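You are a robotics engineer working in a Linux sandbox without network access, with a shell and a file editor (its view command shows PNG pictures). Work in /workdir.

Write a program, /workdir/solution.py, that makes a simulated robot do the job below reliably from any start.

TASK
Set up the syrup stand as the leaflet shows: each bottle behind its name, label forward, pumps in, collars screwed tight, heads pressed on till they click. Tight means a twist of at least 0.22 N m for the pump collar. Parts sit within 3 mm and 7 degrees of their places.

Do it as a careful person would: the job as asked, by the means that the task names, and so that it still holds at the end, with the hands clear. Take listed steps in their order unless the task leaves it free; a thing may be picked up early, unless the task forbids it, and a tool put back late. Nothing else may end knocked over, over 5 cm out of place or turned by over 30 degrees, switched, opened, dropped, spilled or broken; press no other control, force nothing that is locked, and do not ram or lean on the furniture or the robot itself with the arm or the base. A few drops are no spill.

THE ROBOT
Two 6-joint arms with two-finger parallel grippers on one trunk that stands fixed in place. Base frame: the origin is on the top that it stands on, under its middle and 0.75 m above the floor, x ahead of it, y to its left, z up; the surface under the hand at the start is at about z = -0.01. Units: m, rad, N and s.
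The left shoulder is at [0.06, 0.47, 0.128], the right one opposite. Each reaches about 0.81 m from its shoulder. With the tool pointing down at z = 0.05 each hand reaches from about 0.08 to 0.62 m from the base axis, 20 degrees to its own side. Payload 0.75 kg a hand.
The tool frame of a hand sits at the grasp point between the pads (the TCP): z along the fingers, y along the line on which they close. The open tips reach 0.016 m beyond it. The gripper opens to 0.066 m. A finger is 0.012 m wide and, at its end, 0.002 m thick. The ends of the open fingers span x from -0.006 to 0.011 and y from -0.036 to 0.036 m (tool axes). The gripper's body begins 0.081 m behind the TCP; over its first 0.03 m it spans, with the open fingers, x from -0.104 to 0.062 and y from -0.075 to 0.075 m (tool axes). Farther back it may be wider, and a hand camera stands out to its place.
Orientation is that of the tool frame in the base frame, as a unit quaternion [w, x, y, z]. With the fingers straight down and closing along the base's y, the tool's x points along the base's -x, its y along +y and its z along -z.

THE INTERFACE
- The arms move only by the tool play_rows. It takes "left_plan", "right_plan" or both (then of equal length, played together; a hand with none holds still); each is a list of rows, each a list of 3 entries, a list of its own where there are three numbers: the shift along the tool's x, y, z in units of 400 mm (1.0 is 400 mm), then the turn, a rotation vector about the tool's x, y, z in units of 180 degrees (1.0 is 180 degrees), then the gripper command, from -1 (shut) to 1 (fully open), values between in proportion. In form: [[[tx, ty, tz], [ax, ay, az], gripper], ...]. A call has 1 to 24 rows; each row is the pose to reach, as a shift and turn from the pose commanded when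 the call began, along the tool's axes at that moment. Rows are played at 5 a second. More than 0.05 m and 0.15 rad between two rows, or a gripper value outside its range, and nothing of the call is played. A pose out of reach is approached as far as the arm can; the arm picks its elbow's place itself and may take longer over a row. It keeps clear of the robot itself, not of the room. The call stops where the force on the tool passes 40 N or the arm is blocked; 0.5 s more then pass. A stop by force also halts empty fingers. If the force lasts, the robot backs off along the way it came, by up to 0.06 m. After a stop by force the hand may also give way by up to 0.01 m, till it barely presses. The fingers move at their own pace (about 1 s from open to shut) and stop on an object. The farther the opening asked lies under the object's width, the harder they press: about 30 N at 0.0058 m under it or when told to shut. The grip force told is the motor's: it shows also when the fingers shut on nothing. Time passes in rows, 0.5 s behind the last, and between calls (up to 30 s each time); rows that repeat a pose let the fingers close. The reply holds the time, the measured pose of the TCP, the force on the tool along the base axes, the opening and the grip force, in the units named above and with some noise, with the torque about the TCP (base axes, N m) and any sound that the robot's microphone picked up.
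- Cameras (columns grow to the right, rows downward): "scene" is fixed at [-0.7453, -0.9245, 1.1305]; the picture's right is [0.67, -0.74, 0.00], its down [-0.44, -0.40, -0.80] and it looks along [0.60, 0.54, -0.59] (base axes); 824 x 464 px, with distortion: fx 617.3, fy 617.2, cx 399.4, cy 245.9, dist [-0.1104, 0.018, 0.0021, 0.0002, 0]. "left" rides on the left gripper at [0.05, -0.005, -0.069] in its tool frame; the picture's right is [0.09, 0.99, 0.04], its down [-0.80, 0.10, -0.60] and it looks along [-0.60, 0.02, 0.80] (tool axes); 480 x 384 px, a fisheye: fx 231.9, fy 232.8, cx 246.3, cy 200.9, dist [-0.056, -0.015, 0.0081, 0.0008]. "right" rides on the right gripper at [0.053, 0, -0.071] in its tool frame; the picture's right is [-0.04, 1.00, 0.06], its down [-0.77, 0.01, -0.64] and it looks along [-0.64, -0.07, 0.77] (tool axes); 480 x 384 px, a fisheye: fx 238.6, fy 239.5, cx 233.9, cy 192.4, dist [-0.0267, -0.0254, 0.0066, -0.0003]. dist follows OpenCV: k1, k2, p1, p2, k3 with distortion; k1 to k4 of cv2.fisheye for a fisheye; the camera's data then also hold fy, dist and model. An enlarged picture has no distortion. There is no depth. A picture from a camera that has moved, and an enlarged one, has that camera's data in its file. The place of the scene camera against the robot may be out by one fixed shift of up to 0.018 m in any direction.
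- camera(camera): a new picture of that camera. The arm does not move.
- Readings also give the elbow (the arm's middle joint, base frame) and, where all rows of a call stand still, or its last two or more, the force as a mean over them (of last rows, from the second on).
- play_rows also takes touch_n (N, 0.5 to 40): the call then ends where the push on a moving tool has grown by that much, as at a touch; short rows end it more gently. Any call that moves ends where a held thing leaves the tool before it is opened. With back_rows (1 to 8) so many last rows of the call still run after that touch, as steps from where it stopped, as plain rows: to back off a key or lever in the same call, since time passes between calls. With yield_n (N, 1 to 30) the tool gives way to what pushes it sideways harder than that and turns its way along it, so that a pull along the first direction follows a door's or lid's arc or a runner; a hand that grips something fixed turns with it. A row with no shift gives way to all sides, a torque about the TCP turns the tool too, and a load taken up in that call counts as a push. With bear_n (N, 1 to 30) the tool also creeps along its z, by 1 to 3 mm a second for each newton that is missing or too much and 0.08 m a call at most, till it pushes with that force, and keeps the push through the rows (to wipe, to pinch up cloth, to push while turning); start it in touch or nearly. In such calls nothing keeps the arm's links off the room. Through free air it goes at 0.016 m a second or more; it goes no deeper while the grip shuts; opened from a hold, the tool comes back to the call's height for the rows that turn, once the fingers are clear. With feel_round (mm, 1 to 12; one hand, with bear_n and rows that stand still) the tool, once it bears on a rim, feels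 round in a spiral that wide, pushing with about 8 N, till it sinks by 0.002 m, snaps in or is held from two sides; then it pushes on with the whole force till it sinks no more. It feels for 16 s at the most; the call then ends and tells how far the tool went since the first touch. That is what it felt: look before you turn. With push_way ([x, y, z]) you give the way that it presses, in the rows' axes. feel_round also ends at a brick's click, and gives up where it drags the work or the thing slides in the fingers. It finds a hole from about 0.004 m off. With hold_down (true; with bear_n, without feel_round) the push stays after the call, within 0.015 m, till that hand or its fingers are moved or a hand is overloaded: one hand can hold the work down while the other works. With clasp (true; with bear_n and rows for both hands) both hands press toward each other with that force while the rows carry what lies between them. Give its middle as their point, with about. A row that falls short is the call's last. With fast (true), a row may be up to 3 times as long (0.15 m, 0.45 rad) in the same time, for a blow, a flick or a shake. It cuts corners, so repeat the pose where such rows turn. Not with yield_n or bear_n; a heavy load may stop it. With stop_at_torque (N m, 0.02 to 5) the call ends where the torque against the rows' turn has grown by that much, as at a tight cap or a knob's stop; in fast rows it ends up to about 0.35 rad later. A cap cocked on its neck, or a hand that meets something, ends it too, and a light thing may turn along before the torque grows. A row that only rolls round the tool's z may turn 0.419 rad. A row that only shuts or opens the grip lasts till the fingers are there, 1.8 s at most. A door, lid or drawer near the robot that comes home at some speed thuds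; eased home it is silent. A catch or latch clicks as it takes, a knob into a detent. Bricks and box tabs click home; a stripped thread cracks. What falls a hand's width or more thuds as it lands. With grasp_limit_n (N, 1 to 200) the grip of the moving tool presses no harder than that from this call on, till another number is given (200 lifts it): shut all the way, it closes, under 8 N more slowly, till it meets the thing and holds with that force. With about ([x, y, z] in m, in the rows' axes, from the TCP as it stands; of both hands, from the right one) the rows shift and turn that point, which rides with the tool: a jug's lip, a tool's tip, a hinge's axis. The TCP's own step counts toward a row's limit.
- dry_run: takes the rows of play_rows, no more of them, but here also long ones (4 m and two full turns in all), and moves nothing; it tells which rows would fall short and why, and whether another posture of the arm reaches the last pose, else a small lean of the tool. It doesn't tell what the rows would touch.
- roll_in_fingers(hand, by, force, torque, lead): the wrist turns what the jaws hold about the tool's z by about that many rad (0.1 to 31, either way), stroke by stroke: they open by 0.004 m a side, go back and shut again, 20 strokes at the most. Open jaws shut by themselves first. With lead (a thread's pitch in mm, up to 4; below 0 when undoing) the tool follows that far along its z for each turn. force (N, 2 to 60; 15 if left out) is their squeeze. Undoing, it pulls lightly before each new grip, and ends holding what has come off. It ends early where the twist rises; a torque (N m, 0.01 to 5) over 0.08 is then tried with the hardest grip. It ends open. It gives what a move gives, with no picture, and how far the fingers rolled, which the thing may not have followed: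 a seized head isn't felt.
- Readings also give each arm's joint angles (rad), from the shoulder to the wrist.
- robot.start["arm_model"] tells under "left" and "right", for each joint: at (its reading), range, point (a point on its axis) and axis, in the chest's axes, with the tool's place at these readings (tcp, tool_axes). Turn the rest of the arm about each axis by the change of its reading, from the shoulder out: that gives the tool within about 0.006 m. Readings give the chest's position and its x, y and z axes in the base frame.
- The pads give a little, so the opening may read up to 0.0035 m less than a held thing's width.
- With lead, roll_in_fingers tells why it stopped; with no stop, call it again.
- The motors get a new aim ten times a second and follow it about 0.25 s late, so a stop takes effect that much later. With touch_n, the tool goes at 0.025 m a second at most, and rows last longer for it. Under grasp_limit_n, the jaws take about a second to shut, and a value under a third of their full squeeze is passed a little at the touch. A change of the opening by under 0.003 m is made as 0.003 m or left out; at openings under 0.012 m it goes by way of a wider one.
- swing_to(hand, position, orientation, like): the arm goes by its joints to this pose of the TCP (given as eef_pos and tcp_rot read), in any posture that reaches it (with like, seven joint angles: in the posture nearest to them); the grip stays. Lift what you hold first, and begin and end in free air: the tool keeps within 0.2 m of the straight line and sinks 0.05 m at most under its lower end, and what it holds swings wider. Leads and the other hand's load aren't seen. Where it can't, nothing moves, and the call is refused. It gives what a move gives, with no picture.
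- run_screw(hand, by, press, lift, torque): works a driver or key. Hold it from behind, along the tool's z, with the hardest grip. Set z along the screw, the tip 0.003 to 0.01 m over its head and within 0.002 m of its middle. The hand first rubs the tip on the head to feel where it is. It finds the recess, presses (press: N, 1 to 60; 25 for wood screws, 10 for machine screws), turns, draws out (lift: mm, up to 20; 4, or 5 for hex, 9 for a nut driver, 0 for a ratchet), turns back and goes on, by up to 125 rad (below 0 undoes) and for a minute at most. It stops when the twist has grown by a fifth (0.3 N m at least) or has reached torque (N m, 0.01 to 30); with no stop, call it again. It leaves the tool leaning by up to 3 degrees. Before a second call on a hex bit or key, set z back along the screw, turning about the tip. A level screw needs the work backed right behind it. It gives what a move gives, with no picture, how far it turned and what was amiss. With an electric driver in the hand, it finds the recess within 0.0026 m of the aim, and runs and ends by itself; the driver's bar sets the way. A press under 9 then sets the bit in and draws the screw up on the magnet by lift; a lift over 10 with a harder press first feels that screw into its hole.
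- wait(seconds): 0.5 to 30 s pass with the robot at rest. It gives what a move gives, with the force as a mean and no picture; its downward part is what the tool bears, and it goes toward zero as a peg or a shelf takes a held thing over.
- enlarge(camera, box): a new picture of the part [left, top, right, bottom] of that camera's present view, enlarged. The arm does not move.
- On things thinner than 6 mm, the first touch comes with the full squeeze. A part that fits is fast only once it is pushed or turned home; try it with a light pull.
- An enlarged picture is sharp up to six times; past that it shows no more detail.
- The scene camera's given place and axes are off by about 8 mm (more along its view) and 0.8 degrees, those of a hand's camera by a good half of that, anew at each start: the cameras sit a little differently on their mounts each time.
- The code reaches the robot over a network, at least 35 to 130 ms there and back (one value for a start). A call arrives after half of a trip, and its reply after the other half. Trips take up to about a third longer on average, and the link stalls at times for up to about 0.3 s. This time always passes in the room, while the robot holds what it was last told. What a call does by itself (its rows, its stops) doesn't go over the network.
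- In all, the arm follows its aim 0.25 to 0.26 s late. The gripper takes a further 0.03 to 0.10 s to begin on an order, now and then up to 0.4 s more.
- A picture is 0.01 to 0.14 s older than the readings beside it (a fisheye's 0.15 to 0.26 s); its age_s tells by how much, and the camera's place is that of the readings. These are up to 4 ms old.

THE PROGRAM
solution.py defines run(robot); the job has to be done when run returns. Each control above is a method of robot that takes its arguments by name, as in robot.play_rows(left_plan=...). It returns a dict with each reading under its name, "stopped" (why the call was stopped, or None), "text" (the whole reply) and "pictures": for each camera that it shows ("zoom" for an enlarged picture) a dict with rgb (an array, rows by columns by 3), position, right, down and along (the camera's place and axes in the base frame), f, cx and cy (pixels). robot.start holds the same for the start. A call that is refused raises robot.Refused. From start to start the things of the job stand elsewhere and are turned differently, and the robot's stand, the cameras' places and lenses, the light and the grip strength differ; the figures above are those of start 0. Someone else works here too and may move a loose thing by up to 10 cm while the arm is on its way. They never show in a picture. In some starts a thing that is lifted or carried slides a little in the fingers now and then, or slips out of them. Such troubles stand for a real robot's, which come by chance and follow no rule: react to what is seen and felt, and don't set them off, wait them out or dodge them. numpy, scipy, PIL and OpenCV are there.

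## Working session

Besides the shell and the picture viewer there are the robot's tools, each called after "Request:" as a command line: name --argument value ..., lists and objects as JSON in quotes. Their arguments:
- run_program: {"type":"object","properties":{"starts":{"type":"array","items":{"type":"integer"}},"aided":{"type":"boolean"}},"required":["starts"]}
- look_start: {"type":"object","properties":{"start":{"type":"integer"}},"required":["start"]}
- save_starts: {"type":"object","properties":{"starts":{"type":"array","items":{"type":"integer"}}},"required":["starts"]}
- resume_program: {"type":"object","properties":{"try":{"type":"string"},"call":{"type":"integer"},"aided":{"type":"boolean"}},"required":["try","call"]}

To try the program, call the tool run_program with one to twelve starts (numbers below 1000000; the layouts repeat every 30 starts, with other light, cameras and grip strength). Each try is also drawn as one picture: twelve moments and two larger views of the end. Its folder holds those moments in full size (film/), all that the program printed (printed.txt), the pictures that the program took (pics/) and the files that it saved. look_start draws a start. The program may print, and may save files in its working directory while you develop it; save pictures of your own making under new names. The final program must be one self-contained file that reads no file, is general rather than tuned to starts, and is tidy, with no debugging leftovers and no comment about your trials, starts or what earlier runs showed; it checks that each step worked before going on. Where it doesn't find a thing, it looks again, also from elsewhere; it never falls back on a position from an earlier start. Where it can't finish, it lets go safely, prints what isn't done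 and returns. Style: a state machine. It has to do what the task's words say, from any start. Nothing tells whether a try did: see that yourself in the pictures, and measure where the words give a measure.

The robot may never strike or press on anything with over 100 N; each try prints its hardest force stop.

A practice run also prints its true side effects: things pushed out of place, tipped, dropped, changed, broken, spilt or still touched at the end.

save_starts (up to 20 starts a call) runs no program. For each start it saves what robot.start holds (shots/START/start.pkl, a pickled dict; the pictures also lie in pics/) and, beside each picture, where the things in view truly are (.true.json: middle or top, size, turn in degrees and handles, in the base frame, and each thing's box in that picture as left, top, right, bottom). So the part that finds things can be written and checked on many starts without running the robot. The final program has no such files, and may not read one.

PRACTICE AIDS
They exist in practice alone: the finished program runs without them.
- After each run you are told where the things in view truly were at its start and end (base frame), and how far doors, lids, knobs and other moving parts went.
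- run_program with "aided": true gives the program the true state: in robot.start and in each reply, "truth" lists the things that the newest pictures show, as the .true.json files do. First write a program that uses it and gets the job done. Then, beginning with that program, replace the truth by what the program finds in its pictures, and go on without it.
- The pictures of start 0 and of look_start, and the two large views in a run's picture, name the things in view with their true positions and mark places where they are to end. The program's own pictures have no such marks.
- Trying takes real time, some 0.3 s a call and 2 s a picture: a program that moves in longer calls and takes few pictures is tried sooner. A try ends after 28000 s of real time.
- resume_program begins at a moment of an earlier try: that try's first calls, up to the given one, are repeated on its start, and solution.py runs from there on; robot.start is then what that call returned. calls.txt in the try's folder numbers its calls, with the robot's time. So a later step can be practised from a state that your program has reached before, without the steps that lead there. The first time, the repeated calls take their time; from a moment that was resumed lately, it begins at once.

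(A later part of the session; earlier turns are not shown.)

```bash
cd /workdir && ls src dev tmp && wc -l src/*.py && cat src/1_geometry.py src/2_arm.py
```

```text
dev:
exp1.py
exp2.py
exp3.py
exp4.py
exp5.py
exp_base.py
hooks.py
kin.py
mock.py
off.py
refine.py
sol.py
spot.txt
study1.py
study2.py
study3.py
study4.py
study5.py

src:
1_geometry.py
2_arm.py
3_vision.py
4_shapes.py
5_spotting.py
6_world.py

tmp:
a.png
b.png
m1.py
m10.py
m11.py
m12.py
m13.py
m2.py
m3.py
m4.py
m5.py
m6.py
m7.py
m8.py
m9.py
mont.py
o1
o2
t1.py
truth.py
  116 src/1_geometry.py
  246 src/2_arm.py
  229 src/3_vision.py
  217 src/4_shapes.py
   60 src/5_spotting.py
  270 src/6_world.py
 1138 total
import itertools

import cv2
import numpy as np
from scipy.ndimage import gaussian_filter1d
from scipy.optimize import least_squares
from scipy.spatial.transform import Rotation

# ------------------------------------------------------------------ geometry

MM = 0.001
DEG = np.pi / 180
EX, EY, EZ = np.eye(3)
DOWN = np.diag([-1.0, 1.0, -1.0])
norm = np.linalg.norm


class Trouble(Exception):
    """A step did not go as it should."""


def unit(v):
    return v / (norm(v, axis=-1, keepdims=True) + 1e-12)


def wrap(angle):
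    return (angle + np.pi) % (2 * np.pi) - np.pi


def heading(v):
    return np.arctan2(v[1], v[0])


def level(angle):
    """The level unit vector of a heading."""
    return np.array([np.cos(angle), np.sin(angle), 0.0])


def eased(count):
    """Shares of a way that begin and end slowly."""
    return (1 - np.cos(np.pi * np.arange(1, count + 1) / count)) / 2


def corners(middle, size):
    return np.add(middle, np.array(list(itertools.product((-0.5, 0.5), repeat=3))) * size)


def rotm(vector):
    return cv2.Rodrigues(np.asarray(vector, float))[0]


def rotv(matrix):
    return Rotation.from_matrix(matrix).as_rotvec()


def rz(angle):
    return rotm(EZ * angle)


class Pose:
    """A rigid frame: its origin p and its axes R (as columns)."""

    def __init__(self, p=(0, 0, 0), R=None):
        self.p = np.array(p, float)
        self.R = np.eye(3) if R is None else R

    def __matmul__(self, other):
        return Pose(self.p + self.R @ other.p, self.R @ other.R)

    def __call__(self, points):
        return np.asarray(points, float) @ self.R.T + self.p

    def inv(self):
        return Pose(-self.R.T @ self.p, self.R.T)

    def moved(self, shift, turn=(0, 0, 0)):
        """Shifted along, and turned in place about, the outer axes."""
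        return Pose(self.p + shift, rotm(turn) @ self.R)

    def raised(self, height):
        return Pose(self.p + height * EZ, self.R)

    def to(self, other):
        """The shift and turn (six numbers) that lead to the other pose."""
        return np.r_[other.p - self.p, rotv(other.R @ self.R.T)]

    def upright(self):
        return Pose(self.p, rz(self.yaw))

    @property
    def yaw(self):
        return np.arctan2(self.R[1, 0] - self.R[0, 1], self.R[0, 0] + self.R[1, 1])

    @property
    def tilt(self):
        return np.arccos(np.clip(self.R[2, 2], -1, 1))


def line(start, end, pace):
    """Poses that ease along a straight line, about pace apart."""
    way = start.to(end)
    count = int(max(norm(way[:3]) / pace, norm(way[3:]) / 0.09)) + 2
    return [start.moved(share * way[:3], share * way[3:]) for share in eased(count)]


def tool_rot(yaw, pitch=0.0, bank=0.0):
    """Tool axes: the camera faces yaw; the fingers lean that way by pitch and to the left by bank."""
    return rz(yaw) @ rotm([bank, -pitch, 0.0]) @ DOWN


def tool_angles(R):
    yaw = Pose(R=R @ DOWN).yaw
    lean = rotv(rz(-yaw) @ R @ DOWN)
    return np.array([yaw, -lean[1], lean[0]])


# ---------------------------------------------------------------------- arms

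JOINTS = [0, 1, 3, 4, 5, 6]
JOINT_AXES = [EZ, EY, EY, EX, EY, EX]
FLANGE = np.array([[0.0, 0, 1], [0, 1, 0], [-1, 0, 0]])
FULL_GAP = 0.066
# By how much a joint's aim has to lead it before it moves down or up; learnt further while moving.
FRICTION_BAND = np.array([[-2, -20, -3, -2, -18, -2], [2, 0, 13, 2, -11, 5]]) * 1e-3
# What is calibrated of an arm: joint offsets, shift and turn of the camera, sag of four joints, lean of the base.
ARM_ERROR_SPREAD = np.r_[np.array([2, 1, 1, 4, 4, 4]) * DEG, [5 * MM] * 3, [0.45 * DEG] * 3, [0.3 * DEG] * 6]


class Link:
    """The connection to the robot, with its latest readings."""

    def __init__(self, robot):
        self.robot = robot
        self.readings = robot.start

    def call(self, control, **arguments):
        try:
            reply = getattr(self.robot, control)(**arguments)
        except self.robot.Refused as refusal:
            raise Trouble(f"{control} was refused: {refusal}") from None
        if "time_s" in reply:
            self.readings = reply
        return reply


def camera_pose(picture):
    axes = np.array([picture["right"], picture["down"], picture["along"]]).T
    return Pose(picture["position"], Rotation.from_matrix(axes).as_matrix())


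class Arm:
    """One arm. Poses given to and by it are true poses: the calibrated errors are taken off here."""

    def __init__(self, link, name):
        self.link, self.name = link, name
        start = link.robot.start
        model, chest = start["arm_model"][name], np.array(start["chest position"])
        points = np.array(model["point"]) + chest
        tool = Pose(model["tcp"] + chest, Rotation.from_matrix(np.array(model["tool_axes"]).T).as_matrix())
        self.shoulder = points[1]
        self.side = np.sign(self.shoulder[1])
        self.lengths = [0, norm(points[3] - points[1]), norm(points[5] - points[3]), 0, 0, norm(tool.p - points[5])]
        q = self.inverse(tool)
        self.signs = np.sign((self.chain(q)[2] * np.array(model["axis"])[JOINTS]).sum(1))
        self.zero = q - self.signs * np.array(model["at"])[JOINTS]
        self.limits = np.sort(self.zero + self.signs * np.array(model["range"])[JOINTS].T, axis=0)
        self.told_mount = tool.inv() @ camera_pose(start["pictures"][name])
        self.errors = np.zeros(len(ARM_ERROR_SPREAD))
        self.band = FRICTION_BAND.copy()
        self.aim = self.forward(q + self.band.mean(0))
        self.opening = FULL_GAP
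        self.held, self.in_hand = None, None

    # kinematics

    def chain(self, q):
        """The tool's pose, and a point and the axis of each joint."""
        p, R, points, axes = self.shoulder, np.eye(3), [], []
        for angle, axis, length in zip(q, JOINT_AXES, self.lengths):
            points.append(p)
            axes.append(R @ axis)
            R = R @ rotm(axis * angle)
            p = p + length * R[:, 0]
        return Pose(p, R @ FLANGE), np.array(points), np.array(axes)

    def forward(self, q):
        return self.chain(q)[0]

    def wrist(self, pose):
        return pose.p - self.lengths[5] * pose.R[:, 2] - self.shoulder

    def drawn_in(self, pose):
        """The pose, brought toward the shoulder if it is too far."""
        wrist = self.wrist(pose)
        reach = np.sqrt(max((0.977 * sum(self.lengths[1:3])) ** 2 - wrist[2] ** 2, 0))
        return pose.moved(min(0, reach - norm(wrist[:2])) * level(heading(wrist)))

    def inverse(self, pose):
        """Joint angles with the elbow up; the elbow is straight where the pose is too far."""
        upper, fore = self.lengths[1:3]
        wrist = self.wrist(pose)
        elbow = np.arccos(np.clip((wrist @ wrist - upper**2 - fore**2) / (2 * upper * fore), -1, 1))
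        waist = heading(wrist)
        lift = -np.arctan2(wrist[2], norm(wrist[:2])) - np.arctan2(fore * np.sin(elbow), upper + fore * np.cos(elbow))
        W = (rz(waist) @ rotm(EY * (lift + elbow))).T @ pose.R @ FLANGE.T
        return np.array([waist, lift, elbow, np.arctan2(W[1, 0], -W[2, 0]),
                         np.arccos(np.clip(W[0, 0], -1, 1)), np.arctan2(W[0, 1], W[0, 2])])

    def jacobian(self, q, point):
        _, points, axes = self.chain(q)
        return np.vstack([np.cross(axes, point - points).T, axes.T])

    def ease(self, pose):
        """How far (rad) the pose is from a joint's limit, a straight elbow or a straight wrist."""
        q = self.inverse(pose)
        read = q - self.errors[:6]
        return min((read - self.limits[0]).min() - 0.06, (self.limits[1] - read).min() - 0.06,
                   q[2] - 0.42, q[4] - 0.4, 1.4 - abs(q[3]))

    def true_forward(self, q, errors=None):
        """Where the tool truly is at these readings."""
        errors = self.errors if errors is None else errors
        upper, fore = np.cos(np.cumsum(q[1:3]))
        hand = np.cos(q[4]) * fore - np.sin(q[4]) * np.cos(q[3]) * np.sin(q[1] + q[2])
        loads = [0.7 * upper + 0.45 * fore + 0.1 * hand, fore + 0.2 * hand, np.sin(q[4]) * np.sin(q[3]) * fore, hand]
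        tool = self.forward(q + errors[:6] + np.r_[0, errors[12:16] * loads, 0])
        lean = rotm(np.r_[errors[16:], 0])
        return Pose(self.shoulder - lean @ self.shoulder, lean) @ tool

    def readings_for(self, pose):
        q = self.inverse(pose)
        guess = q - self.errors[:6]
        return guess + wrap(q - self.inverse(self.true_forward(guess)))

    def mount(self, errors=None):
        """The camera's true pose in the tool frame."""
        errors = self.errors if errors is None else errors
        return self.told_mount.moved(errors[6:9], errors[9:12])

    def camera_joints(self, told):
        """The joint readings that go with the told pose of the camera."""
        return self.inverse(told @ self.told_mount.inv())

    # readings

    def reading(self, what):
        return np.array(self.link.readings[f"{self.name}_{what}"], float)

    def joints(self):
        """The joint readings, refined by the finer reading of the tool's place."""
        q = self.zero + self.signs * self.reading("joint angles")[JOINTS]
        told = Pose(self.reading("eef_pos"), Rotation.from_quat(np.roll(self.reading("tcp_rot"), -1)).as_matrix())
        weight = np.repeat([6.0, 0.6], 3)
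        J = self.jacobian(q, told.p) * weight[:, None]
        return q + np.linalg.solve(J.T @ J + np.eye(6), J.T @ (self.forward(q).to(told) * weight))

    def pose(self):
        return self.true_forward(self.joints())

    def gap(self):
        return float(self.reading("finger_gap"))

    # motion

    def send(self, aims, **options):
        """Plays motor aims (poses) as rows. Gives why the robot stopped, or None."""
        poses = []
        for aim in aims:
            last = poses[-1] if poses else self.aim
            step = last.to(aim)
            count = int(max(norm(step[:3]) / 0.048, norm(step[3:]) / 0.145)) + 1
            poses += [last.moved(*np.split(step * (i + 1) / count, 2)) for i in range(count)]
        grip = float(np.clip(2 * self.opening / FULL_GAP - 1, -1, 1))
        for first in range(0, len(poses), 24):
            steps = [self.aim.inv() @ pose for pose in poses[first:first + 24]]
            rows = [[(step.p / 0.4).tolist(), (rotv(step.R) / np.pi).tolist(), grip] for step in steps]
            reply = self.link.call("play_rows", **{f"{self.name}_plan": rows}, **options)
            self.aim = self.aim @ steps[-1]
            self.aim.R = Rotation.from_matrix(self.aim.R).as_matrix()
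            if reply["stopped"] or "out of reach" in reply["text"]:
                self.anchor()
                return reply["stopped"] or "out of reach"
        return None

    def anchor(self):
        """Takes the aim to be where the arm is, after the robot has changed it by itself."""
        self.band = FRICTION_BAND.copy()
        self.aim = self.forward(self.joints() + self.band.mean(0))

    def drive(self, path, free=True, **options):
        """Leads the joints along a path of readings, with the aim ahead by their friction."""
        last = self.joints()
        middle, half = self.band.mean(0), np.maximum(np.diff(self.band, axis=0)[0] / 2, 1e-4)
        push = np.clip((self.inverse(self.aim) - last - middle) / half, -1, 1)
        aims = []
        for q in path:
            push = np.clip(push + (q - last) / 0.0012, -1, 1)
            aims.append(self.forward(q + middle + half * push))
            last = q
        stopped = self.send(aims, **options)
        if free and not stopped:
            self.learn_friction(push)
        return stopped

    def learn_friction(self, push):
        lead = self.inverse(self.aim) - self.joints()
        low = np.where(push <= -1, lead, np.minimum(self.band[0], lead))
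        high = np.where(push >= 1, lead, np.maximum(self.band[1], lead))
        usual = FRICTION_BAND[1] - FRICTION_BAND[0]
        width = np.clip(high - low, 0.3 * usual, 1.8 * usual)
        self.band = np.where(push > 0, [high - width, high], [low, low + width])

    def follow(self, poses, **options):
        return self.drive([self.readings_for(pose) for pose in poses], **options)

    def sweep(self, start, end):
        """Poses on a way round the shoulder on which the tool keeps its lean."""
        ends = []
        for pose in (start, end):
            q, (yaw, pitch, bank) = self.inverse(pose), tool_angles(pose.R)
            wrist = self.wrist(pose)
            ends.append(np.array([q[0], norm(wrist[:2]), wrist[2], q[0] - q[5] + wrap(yaw - q[0] + q[5]), pitch, bank]))
        poses = []
        for share in eased(int(max(norm(end.p - start.p) / 0.022, norm((ends[1] - ends[0])[3:]) / 0.1)) + 2):
            waist, out, up, *angles = ends[0] + share * (ends[1] - ends[0])
            R = tool_rot(*angles)
            poses.append(Pose(self.shoulder + out * level(waist) + up * EZ + self.lengths[5] * R[:, 2], R))
        return poses

    def swing(self, start, end):
        """Poses on the way that the joints go most simply."""
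        first, last = self.inverse(start), self.inverse(end)
        count = int(max(norm(end.p - start.p) / 0.032, abs(last - first).max() / 0.1)) + 2
        return [self.forward(first + share * (last - first)) for share in eased(count)]

    def move(self, goal, pace=0.015):
        """Goes through free air on a straight line."""
        self.insist(self.follow(line(self.pose(), goal, pace)))

    def insist(self, stopped):
        if stopped:
            raise Trouble(f"the {self.name} arm was stopped: {stopped}")

    def settle(self, goal, point=(0, 0, 0), within=0.4 * MM, tries=8):
        """Brings a point of the tool to its place at the goal, above all sideways."""
        weight = 1 / np.array([0.2 * MM, 0.2 * MM, 0.8 * MM, 0.3 * DEG, 0.3 * DEG, 0.3 * DEG])
        effort = 1 / np.array([0.02, 0.01, 0.015, 0.02, 0.02, 0.03])
        for _ in range(tries):
            pose, q = self.pose(), self.joints()
            error = np.r_[goal(point) - pose(point), pose.to(goal)[3:]]
            if norm(error[:2]) < within and abs(error[2]) < within + 0.8 * MM and norm(error[3:]) < 0.7 * DEG:
                return
            J = self.jacobian(q, pose(point)) * weight[:, None]
            step = np.linalg.solve(J.T @ J + np.diag(effort**2), J.T @ (error * weight))
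            self.drive([q + share * step for share in (0.5, 0.85, 1.0)])

    def grip(self, opening, **options):
        """Moves the fingers to an opening (m); 0 shuts them with all their force."""
        self.opening = opening
        return self.send([self.aim] * 3, **options)
```

```bash
cd /workdir && cat src/3_vision.py src/4_shapes.py
```

```text
# -------------------------------------------------------------------- seeing


def sample(image, pixels):
    """The image's values at an array of pixel places; zero outside of it."""
    shape = pixels.shape[:-1]
    flat = pixels.reshape(-1, 2).astype(np.float32)
    grid = np.vstack([flat, np.zeros((-len(flat) % 256 or 256, 2), np.float32)]).reshape(-1, 256, 2)
    values = cv2.remap(image, grid, None, cv2.INTER_LINEAR)
    return values.reshape(-1, *image.shape[2:])[:len(flat)].reshape(shape + image.shape[2:])


def project(lens, points):
    """Pixel places of points that are given in the camera's frame."""
    x, y, z = np.moveaxis(points, -1, 0)
    if lens.get("model") == "fisheye":
        radius = np.hypot(x, y) + 1e-12
        angle = np.minimum(np.arctan2(radius, z), 1.5)
        scale = angle * np.polyval(np.r_[lens["dist"][::-1], 1], angle**2) / radius
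    else:
        scale = 1 / np.maximum(z, 1e-3)
    return np.stack([lens["cx"] + lens["f"] * scale * x, lens["cy"] + lens.get("fy", lens["f"]) * scale * y], -1)


class View:
    """A picture from a hand's camera, with the camera's true pose."""

    def __init__(self, arm, picture):
        self.arm, self.lens = arm, picture
        self.joints = arm.camera_joints(camera_pose(picture))
        self.tool = arm.true_forward(self.joints)
        self.camera = self.tool @ arm.mount()
        self.rgb = np.asarray(picture["rgb"], np.float32)
        self.free = np.ones(self.rgb.shape[:2], np.float32)
        if picture.get("model") == "fisheye":
            v, u = np.indices(self.free.shape)
            self.free[np.hypot(u - picture["cx"], v - picture["cy"]) > 0.98 * picture["f"]] = 0
        for piece in finger_pieces(arm.gap()):
            self.hide(self.tool(piece))

    def pixels(self, points):
        return project(self.lens, self.camera.inv()(points))

    def hide(self, body):
        """Takes what a convex body, given by its corners, covers out of use."""
        points = self.camera.inv()((body[:, None] + body[None]).reshape(-1, 3) / 2)
        points = points[unit(points)[:, 2] > 0.15]
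        if len(points) > 2:
            cv2.fillConvexPoly(self.free, cv2.convexHull(project(self.lens, points).astype(np.int32)), 0)

    def shows(self, pixels):
        return sample(self.free, pixels) > 0.99

    def density(self, point):
        """Pixels to the metre at a point."""
        return norm(self.pixels(point + MM * self.camera.R[:, 0]) - self.pixels(point)) / MM

    def balanced(self):
        """The picture in shares of the table's colour."""
        pixels = self.rgb[::3, ::3][self.free[::3, ::3] > 0]
        pixels = pixels[pixels.min(1) >= np.percentile(pixels.min(1), 45)]
        return cv2.GaussianBlur(self.rgb, (0, 0), 0.7) / (np.median(pixels, axis=0) + 1)

    def across(self, edges):
        """Pixel places of edge samples and the directions across them, from the inner side out."""
        at = self.pixels(edges[:, :3])
        along = self.pixels(edges[:, :3] + 1e-4 * edges[:, 3:6]) - at
        out = self.pixels(edges[:, :3] + 1e-4 * edges[:, 6:9]) - at
        normal = unit(along[:, ::-1] * [-1, 1])
        return at, normal * np.where((normal * out).sum(1) < 0, -1, 1)[:, None]

    def find_edges(self, edges, reach):
        """Looks across each sample for its change of colour. Gives places, directions, seen, found."""
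        at, normal = self.across(edges)
        offsets = np.arange(-np.ceil(reach) - 3, np.ceil(reach) + 3.1, 0.5)
        line = at[:, None] + offsets[None, :, None] * normal[:, None]
        colours = sample(self.rgb, line)
        for side in (-1.2, 1.2):
            colours += sample(self.rgb, line + side * (normal[:, ::-1] * [-1, 1])[:, None])
        slope = 2 * gaussian_filter1d(colours, 1.8, axis=1, order=1) / (gaussian_filter1d(colours, 8, axis=1) + 24)
        strength = edge_strength(slope, edges[:, None, 9:12])
        usable = cv2.erode(self.shows(line).astype(np.uint8), np.ones((1, 11), np.uint8), borderValue=0) > 0
        best = (strength * usable * np.exp(-0.5 * (offsets / reach) ** 2))[:, 1:-1].argmax(1) + 1
        row = np.arange(len(edges))
        before, peak, after = (strength[row, best + i] for i in (-1, 0, 1))
        offset = offsets[best] + 0.25 * np.clip((before - after) / np.minimum(before - 2 * peak + after, -1e-9), -2, 2)
        seen = usable[:, len(offsets) // 2]
        found = seen & usable[row, best] & (peak > np.maximum(0.05 * norm(edges[:, 9:12], axis=1), 0.012))
        return at + offset[:, None] * normal, normal, seen, found

    def edge_score(self, edges, shifts, blur):
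        """How well the edges match the picture under each of the shifts."""
        logs = cv2.GaussianBlur(np.log(self.rgb + 8), (0, 0), blur)
        free = cv2.erode(self.free, np.ones((int(2 * blur) | 1,) * 2))[..., None]
        at, normal = self.across(edges)
        places = self.pixels(edges[:, None, :3] + shifts[None])
        slope = sum(sample(cv2.Sobel(logs, -1, 1 - i, i) * free, places) * normal[:, i, None, None] for i in (0, 1))
        full = np.maximum(norm(edges[:, None, 9:12], axis=2), 0.2) * 1.6 / blur
        return np.clip(edge_strength(slope, edges[:, None, 9:12]) / full, -1, 1).sum(0)


def look(arm):
    return View(arm, arm.link.call("camera", camera=arm.name)["pictures"][arm.name])


def zoom(arm, points, margin=6):
    """An enlarged view that takes in the points."""
    lens = arm.link.robot.start["pictures"][arm.name]
    size = np.array(lens["rgb"].shape[1::-1])
    pixels = project(lens, (arm.pose() @ arm.mount()).inv()(points))
    low = np.clip(pixels.min(0) - margin, 0, size - 40)
    high = np.clip(pixels.max(0) + margin, low + 40, size)
    reply = arm.link.call("enlarge", camera=arm.name, box=[int(value) for value in (*low, *high)])
    return View(arm, reply["pictures"]["zoom"])


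def edge_strength(slope, step):
    """The slope's part along the expected step of colour; all of it where none is expected."""
    return np.where(step.any(-1), (slope * unit(step)).sum(-1), 0.8 * norm(slope, axis=-1))


def placed_edges(outline, pose, scale, view):
    """The edges of an outline that face the camera, in the base frame."""
    edges = outline(pose.inv()(view.camera.p) / scale)
    return np.hstack([pose(scale * edges[:, :3]), edges[:, 3:6] @ pose.R.T, edges[:, 6:9] @ pose.R.T, edges[:, 9:]])


def search(outline, scale, views, pose, reach, turns=(0.0,), axes=(EX, EY), steps=10):
    """The best pose on a grid of shifts along two axes and of turns about the thing's own z."""
    line = np.linspace(-reach, reach, 2 * steps + 1)
    shifts = np.array([a * axes[0] + b * axes[1] for a in line for b in line if np.hypot(a, b) <= reach * 1.05])
    best = (-np.inf, pose)
    for turn in turns:
        turned = pose @ Pose(R=rz(turn))
        score = sum(view.edge_score(placed_edges(outline, turned, scale, view), shifts,
                                    max(1.2, 0.6 * view.density(pose.p) * reach / steps)) for view in views)
        if score.max() > best[0]:
            best = (score.max(), turned.moved(shifts[score.argmax()]))
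    return best[1]


class Fit:
    """Lays an outline on the edges in some views.

    spread: how far the six numbers of the pose may stray from the guess. Results: pose, match (the
    share of the visible outline that lies on edges), support (their count) and information.
    """

    def __init__(self, outline, scale, views, guess, spread, reach=3 * MM):
        self.pose = guess
        prior = np.diag(1 / np.square(spread))
        for share in (1, 0.7, 0.45, 0.3, 0.2, 0.2):
            marks = []
            for view in views:
                edges = placed_edges(outline, self.pose, scale, view)
                pixels = max(2.5, max(share * reach, 0.55 * MM) * view.density(self.pose.p))
                at, normal, seen, found = view.find_edges(edges, pixels)
                marks.append((view, self.pose.inv()(edges[found, :3]), at[found], normal[found], pixels, seen.sum()))
            for _ in range(3):
                miss, J, tolerance = (np.concatenate(part) for part in zip(*(self.misses(*m[:5]) for m in marks)))
                weight = 1 / (tolerance**2 + miss**2) / (1 + (miss / (3 * tolerance)) ** 2)
                self.information = J.T @ (J * weight[:, None])
                step = np.linalg.solve(self.information + prior, J.T @ (miss * weight) + prior @ self.pose.to(guess))
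                self.pose = self.pose.moved(step[:3], step[3:])
        self.support = int((abs(miss) < 1.8 * tolerance).sum())
        self.match = self.support / max(sum(mark[5] for mark in marks), 30)

    def misses(self, view, points, at, normal, pixels):
        points = self.pose(points)
        here = view.pixels(points)
        slope = np.stack([((view.pixels(points + 1e-5 * axis) - here) * normal).sum(1) / 1e-5 for axis in np.eye(3)], 1)
        J = np.hstack([slope, np.cross(points - self.pose.p, slope)])
        return ((at - here) * normal).sum(1), J, np.full(len(points), pixels / 4)


def soft(value, start, end):
    """A ramp from 0 at start to 1 at end."""
    return np.clip((value - start) / (end - start), 0, 1).astype(np.float32)


def hues(balanced):
    """How much each pixel looks like each flavour's colour, like black, and how light it is."""
    red, green, blue = np.moveaxis(np.log(balanced + 0.06), -1, 0)
    return {"vanilla": soft(green - blue, 0.25, 0.5) * soft(red - green, -0.25, -0.1) * soft(red - green, 0.5, 0.35)
            * soft(green - blue - (red - green), 0.05, 0.25),
            "cherry": soft(red - green, 0.3, 0.6) * soft(green - blue, 0.3, 0.15),
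            "mint": soft(green - red, 0.18, 0.45) * soft(green - blue, 0.05, 0.2),
            "gold": soft(green - blue, 0.2, 0.4) * soft(red - green, -0.1, 0.0) * soft(red - green, 0.55, 0.4),
            "black": soft(balanced.max(-1), 0.62, 0.42),
            "light": soft(balanced.min(-1), 0.5, 1.15)}


class Chart:
    """A level grid over the table, on which views are laid."""

    def __init__(self, views, low=(-0.1, -0.62), high=(0.7, 0.55), cell=2 * MM):
        self.low, self.cell = np.array(low), cell
        self.xy = np.stack(np.meshgrid(*(np.arange(a, b, cell) for a, b in zip(low, high)), indexing="ij"), -1)
        self.views = [(view, hues(view.balanced())) for view in views]

    def layer(self, hue, height):
        """The mean over the views of a hue at one height: what truly lies that high comes out sharp."""
        points = np.dstack([self.xy, np.full(self.xy.shape[:2], height)])
        total, weights = 0, 0.05
        for view, maps in self.views:
            pixels = view.pixels(points)
            weight = view.shows(pixels) * unit(view.camera.p - points)[..., 2] ** 4
            total, weights = total + weight * sample(maps[hue], pixels), weights + weight
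        return (total / weights).astype(np.float32)

    def around(self, layer, inner, outer):
        """The mean of a layer over a ring around each cell."""
        radii = self.cell * norm(np.indices((41, 41)) - 20, axis=0)
        kernel = ((radii >= inner) & (radii <= outer)).astype(np.float32)
        return cv2.filter2D(layer, -1, kernel / kernel.sum())

    def shifted(self, layer, shift):
        move = np.array([[1, 0, -shift[1] / self.cell], [0, 1, -shift[0] / self.cell]])
        return cv2.warpAffine(layer, move, layer.shape[::-1])

    def peaks(self, score, least, apart=0.025):
        """The scores and places of the peaks, the highest first."""
        score, found = score.copy(), []
        while score.max() > least and len(found) < 10:
            found.append((score.max(), self.xy.reshape(-1, 2)[score.argmax()]))
            score[norm(self.xy - found[-1][1], axis=2) < apart] = least
        return found


# -------------------------------------------------------------------- shapes
# Sizes are those of a set of scale 1; the scale is measured. An edge sample is a row of twelve
# numbers: its place, its direction, the way out of the face, and the step of colour met that way.

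FLAVOURS = ("vanilla", "cherry", "mint")
PAINT = {"table": (1, 1, 1), "wood": (0.52, 0.38, 0.28), "pocket": (0.2, 0.17, 0.15), "gold": (0.9, 0.7, 0.3),
         "vanilla": (1.17, 1.0, 0.25), "cherry": (0.9, 0.23, 0.23), "mint": (0.27, 0.8, 0.47)}
STAND_HEIGHT = 0.031
STAND_TOP = (0.2395, 0.0973)
PITCH = 0.078
POCKET_SIDE, POCKET_Y = 0.0513, 0.0087
PLATE, PLATE_Y = (0.0628, 0.0212), -0.0339
BOTTLE_HEIGHT, BOTTLE_HALF = 0.116, 0.0248
SYRUP_TOP, SYRUP_HALF, SYRUP_CORNER = 0.0805, 0.0231, 0.0095
NECK_FOOT, NECK_RADIUS, MOUTH_RADIUS = 0.103, 0.0134, 0.00977
NECK_PROFILE = np.array([(13.35, 104.6), (13.35, 113)]) * MM
PUMP_HEIGHT, PUMP_SEAT = 0.1448, 0.103
PUMP_PROFILE = np.array([(3.4, 0), (3.4, 60.7), (9.15, 70.6), (9.15, 103), (12.7, 103), (12.7, 105), (7.57, 105),
                         (7.57, 124), (5.15, 124.8), (5.15, 134.8), (3.6, 134.8), (3.6, 143.4), (2.6, 144.8)]) * MM
HOLDER_HEIGHT, HOLDER_TOP, HOLDER_PITCH = 0.114, (0.169, 0.0376), 0.0526
COLLAR_HEIGHT, COLLAR_RADIUS, COLLAR_HOLE = 0.0163, 0.0169, 0.008
COLLAR_PROFILE = np.array([(17.05, -0.3), (16.87, 14)]) * MM
HEAD_HEIGHT, HEAD_RADIUS = 0.0205, 0.0122
HEAD_PROFILE = np.array([(11.2, 0.7), (11.46, 20.5)]) * MM
SPOUT, SPOUT_RADIUS = np.array([(0, -12, 15.9), (0, -32.2, 15), (0, -39.3, 9.9)]) * MM, 0.0031
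ANY_STEP = np.zeros(3)


def colour_step(inner, outer):
    return np.log(np.add(PAINT[outer], 0.1)) - np.log(np.add(PAINT[inner], 0.1))


def hue_step(inner):
    """The step from a colour to a grey of the same brightness."""
    step = colour_step(inner, "table")
    return step - step.mean()


def stroke(start, end, count, out, step):
    start, end = np.array(start, float), np.array(end, float)
    shares = np.linspace(0.1, 0.9, count)[:, None]
    return np.hstack([start + shares * (end - start), np.tile(np.r_[unit(end - start), out, step], (count, 1))])


def frame(middle, size, step, spacing=0.005, axes=(EX, EY)):
    """The four sides of a rectangle."""
    sides = []
    for i, sign in itertools.product((0, 1), (-1, 1)):
        centre, half = middle + sign * axes[i] * size[i] / 2, axes[1 - i] * size[1 - i] / 2
        sides.append(stroke(centre - half, centre + half, max(2, int(size[1 - i] / spacing)), sign * axes[i], step))
    return np.vstack(sides)


def ring(radius, height, step, count=32):
    angles = np.arange(count) * 2 * np.pi / count
    out = np.stack([np.cos(angles), np.sin(angles), 0 * angles], 1)
    return np.hstack([radius * out + height * EZ, np.cross(EZ, out), out, np.tile(step, (count, 1))])


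def facing(edges, eye):
    """How squarely the way out of each sample points at the eye."""
    return (unit(eye - edges[:, :3]) * edges[:, 6:9]).sum(1)


def flanks(start, end, radius, eye, step, spacing=0.003):
    """The two sides of a round rod as the eye sees them."""
    axis = unit(end - start)
    to_eye = eye - start - (eye - start) @ axis * axis
    if norm(to_eye) < 2 * radius:
        return np.zeros((0, 12))
    near = radius / norm(to_eye)
    outs = [near * unit(to_eye) + sign * np.sqrt(1 - near**2) * np.cross(axis, unit(to_eye)) for sign in (-1, 1)]
    count = 2 + int(norm(end - start) * norm(to_eye) / norm(eye - start) / spacing)
    return np.vstack([stroke(start + radius * out, end + radius * out, count, out, step) for out in outs])


def drum(profile, eye, step):
    """The silhouette, from above, of a body between two rings."""
    foot, top = (ring(radius, height, step, 48) for radius, height in profile)
    sides = flanks(profile[0, 1] * EZ, profile[1, 1] * EZ, profile[:, 0].mean(), eye, step)
    sides[:, :2] = sides[:, 6:8] * np.interp(sides[:, 2:3], profile[:, 1], profile[:, 0])
    return np.vstack([top[facing(top, eye) < 0], foot[facing(foot, eye) > 0], sides])


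def covered(points, eye, profile, way=1):
    """Whether a turned body lies before the points as the eye sees them, or with way -1 behind them."""
    rays = points[:, None] + way * np.geomspace(0.8 * MM, 0.13, 70)[:, None] * unit(eye - points)[:, None]
    radii = np.interp(rays[..., 2], profile[:, 1], profile[:, 0], left=0, right=0)
    return (norm(rays[..., :2], axis=2) < radii - 0.1 * MM).any(1)


def stand_outline(order):
    """The stand's top: its origin is the middle of it, and the name plates lie toward -y."""
    inner = []
    for slot, flavour in enumerate(order):
        x = (slot - 1) * PITCH
        inner.append(frame(np.array([x, POCKET_Y, 0]), (POCKET_SIDE,) * 2, colour_step("pocket", "wood")))
        inner.append(frame(np.array([x, PLATE_Y, 0]), PLATE, colour_step(flavour, "wood"), 0.004))
    rim = frame(np.zeros(3), STAND_TOP, colour_step("wood", "table"), 0.006)

    def outline(eye):
        return np.vstack(inner + [rim[facing(rim, eye) < -0.1]])
    return outline


def bottle_outline(flavour, foot=0.01):
    """The syrup in a bottle, and the neck against it. Origin: the middle of the foot; the label faces -y."""
    step, flat = hue_step(flavour), SYRUP_HALF - SYRUP_CORNER
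    bends = ring(SYRUP_CORNER, SYRUP_TOP, step, 24)[1::2]
    bends[:, :2] += flat * np.sign(bends[:, :2])
    sides = frame(SYRUP_TOP * EZ, (2 * flat,) * 2, step, 0.0025)
    sides[:, :3] += SYRUP_CORNER * sides[:, 6:9]
    surface = np.vstack([bends, sides])
    neck = np.array([(NECK_RADIUS + MM, NECK_FOOT), (NECK_RADIUS + MM, BOTTLE_HEIGHT)])

    def outline(eye):
        posts = np.vstack([flanks(np.r_[xy, foot], np.r_[xy, SYRUP_TOP], SYRUP_CORNER, eye, step)
                           for xy in itertools.product((-flat, flat), repeat=2)])
        labelled = (posts[:, 1] < 0) & (posts[:, 2] > 0.03)
        posts = posts[(posts[:, :2] * posts[:, 6:8] > 0).all(1) & ~labelled]
        body = np.vstack([surface[facing(surface, eye) < 0.12], posts])
        lip, throat = ring(MOUTH_RADIUS, BOTTLE_HEIGHT, step), ring(MOUTH_RADIUS, NECK_FOOT, step)
        mouth = np.vstack([lip[norm(sighted(lip, eye, NECK_FOOT), axis=1) < MOUTH_RADIUS],
                           throat[norm(sighted(throat, eye, BOTTLE_HEIGHT), axis=1) < MOUTH_RADIUS],
                           drum(NECK_PROFILE, eye, -step)])
        on_syrup = norm(sighted(mouth, eye, SYRUP_TOP), 4, axis=1) < SYRUP_HALF - 1.5 * MM
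        return np.vstack([body[~covered(body[:, :3], eye, neck)], mouth[on_syrup]])
    return outline


def sighted(edges, eye, height):
    """Where the lines of sight through the samples pass a height."""
    rays = edges[:, :3] - eye
    return eye[:2] + rays[:, :2] * (height - eye[2]) / rays[:, 2:]


def pump_outline(eye, lowest=0.0):
    """A pump from some height up. Origin: the end of its tube."""
    parts = [ring(radius, height, ANY_STEP, int(8 + 2.2 * radius / MM)) for radius, height in PUMP_PROFILE[[0, 5, 7, 9, 11]]]
    parts[-1] = parts[-1][facing(parts[-1], eye) < 0]
    parts += [flanks(low[1] * EZ, high[1] * EZ, low[0], eye, ANY_STEP, 0.002)
              for low, high in zip(PUMP_PROFILE, PUMP_PROFILE[1:]) if low[0] == high[0]]
    edges = np.vstack(parts)
    return edges[(edges[:, 2] >= lowest) & ~covered(edges[:, :3], eye, PUMP_PROFILE)]


def seated_pump_outline(eye):
    return pump_outline(eye, PUMP_SEAT)


def collar_outline(eye):
    """Origin: the middle of the collar's open foot."""
    hole = ring(COLLAR_HOLE, COLLAR_HEIGHT, -hue_step("gold"))
    return np.vstack([drum(COLLAR_PROFILE, eye, hue_step("gold")), hole[facing(hole, eye) > 0]])


def head_outline(eye):
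    """Origin: the middle of the head's foot; the spout points along -y."""
    step = np.full(3, 0.6)
    body = drum(HEAD_PROFILE, eye, step)
    spout = np.vstack([flanks(start, end, SPOUT_RADIUS, eye, step, 0.002) for start, end in zip(SPOUT, SPOUT[1:])])
    x, y = sighted(body, eye, SPOUT[0, 2]).T
    profile = np.array([(HEAD_RADIUS + MM, 0), (HEAD_RADIUS + MM, HEAD_HEIGHT)])
    lost = covered(spout[:, :3], eye, profile) | covered(spout[:, :3], eye, profile, -1)
    return np.vstack([body[(y > 0) | (abs(x) > 1.6 * SPOUT_RADIUS)], spout[~lost]])


def post(radius, low, high, half=(0, 0), middle=(0, 0)):
    """An upright solid with a rounded rectangle for its section: middle, half sizes, rounding."""
    return np.r_[middle, (low + high) / 2, half, (high - low) / 2, radius]


SOLIDS = {
    "stand": [post(0, -STAND_HEIGHT, 0, np.divide(STAND_TOP, 2))],
    "holder": [post(0, 0, HOLDER_HEIGHT, np.divide(HOLDER_TOP, 2)), post(0, 0, 0.004, (0.088, 0.034))],
    "bottle": [post(0.0098, 0, 0.09, (0.015, 0.015)), post(0.021, 0.09, 0.099), post(NECK_RADIUS, 0.099, BOTTLE_HEIGHT)],
    "pump": [post(0.0034, 0, 0.065), post(0.0092, 0.065, PUMP_SEAT), post(0.0127, PUMP_SEAT, 0.105),
             post(0.0076, 0.105, 0.125), post(0.0052, 0.125, PUMP_HEIGHT)],
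    "collar": [post(COLLAR_RADIUS, 0, COLLAR_HEIGHT)],
    "head": [post(HEAD_RADIUS, 0, HEAD_HEIGHT), post(SPOUT_RADIUS, 0.008, 0.019, (0, 0.013), (0, -0.025))],
}

# Sections through a finger in the tool frame (mm): z, x from and to, y from and to beyond half the gap.
FINGER = np.array([(16, -1.5, 8.5, 0, 2.6), (-25, -17, 18, 4, 20), (-38, -23, 26, 5, 27), (-50, -28, 31, 5, 29),
                   (-62, -20, 20, 5, 29), (-76, -20, 20, 5, 29)]) * MM


def finger_pieces(gap, rim=0.7 * MM):
    """The corners of convex pieces that cover the fingers."""
    sections = [np.array([(x, y + gap / 2, z + rim) for x in (x0 - rim, x1 + rim) for y in (y0 - rim, y1 + rim)])
                for z, x0, x1, y0, y1 in FINGER]
    return [np.vstack(pair) * [1, side, 1] for pair in zip(sections, sections[1:]) for side in (-1, 1)]


def lattice(low, high, spacing=0.013):
    """Points over the faces of a box."""
    lines = [np.linspace(a, b, int((b - a) / spacing) + 2) for a, b in zip(low, high)]
    points = np.array(list(itertools.product(*lines)))
    return points[((points == low) | (points == high)).any(1)]


# The rail, the motor, the housing that stands out in front, and the camera.
HAND_BODY = np.vstack([lattice((-0.02, -0.077, -0.101), (0.02, 0.077, -0.076), 0.016),
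                       lattice((-0.04, -0.035, -0.23), (0.03, 0.035, -0.11), 0.04),
                       lattice((-0.112, -0.025, -0.142), (-0.055, 0.025, -0.098), 0.018),
                       lattice((0.042, -0.009, -0.096), (0.063, 0.009, -0.07))])
FINGER_POINTS = np.array([(x, y, z) for section in zip(FINGER, FINGER[1:])
                          for z, x0, x1, y0, y1 in np.linspace(*section, int((section[0][0] - section[1][0]) / 0.007) + 1,
                                                               endpoint=False)
                          for x in (x0, (x0 + x1) / 2, x1) for y in (y0, y1)])


def hand_points(gap):
    finger = FINGER_POINTS + gap / 2 * EY
    return np.vstack([finger, finger * [1, -1, 1], HAND_BODY])
```

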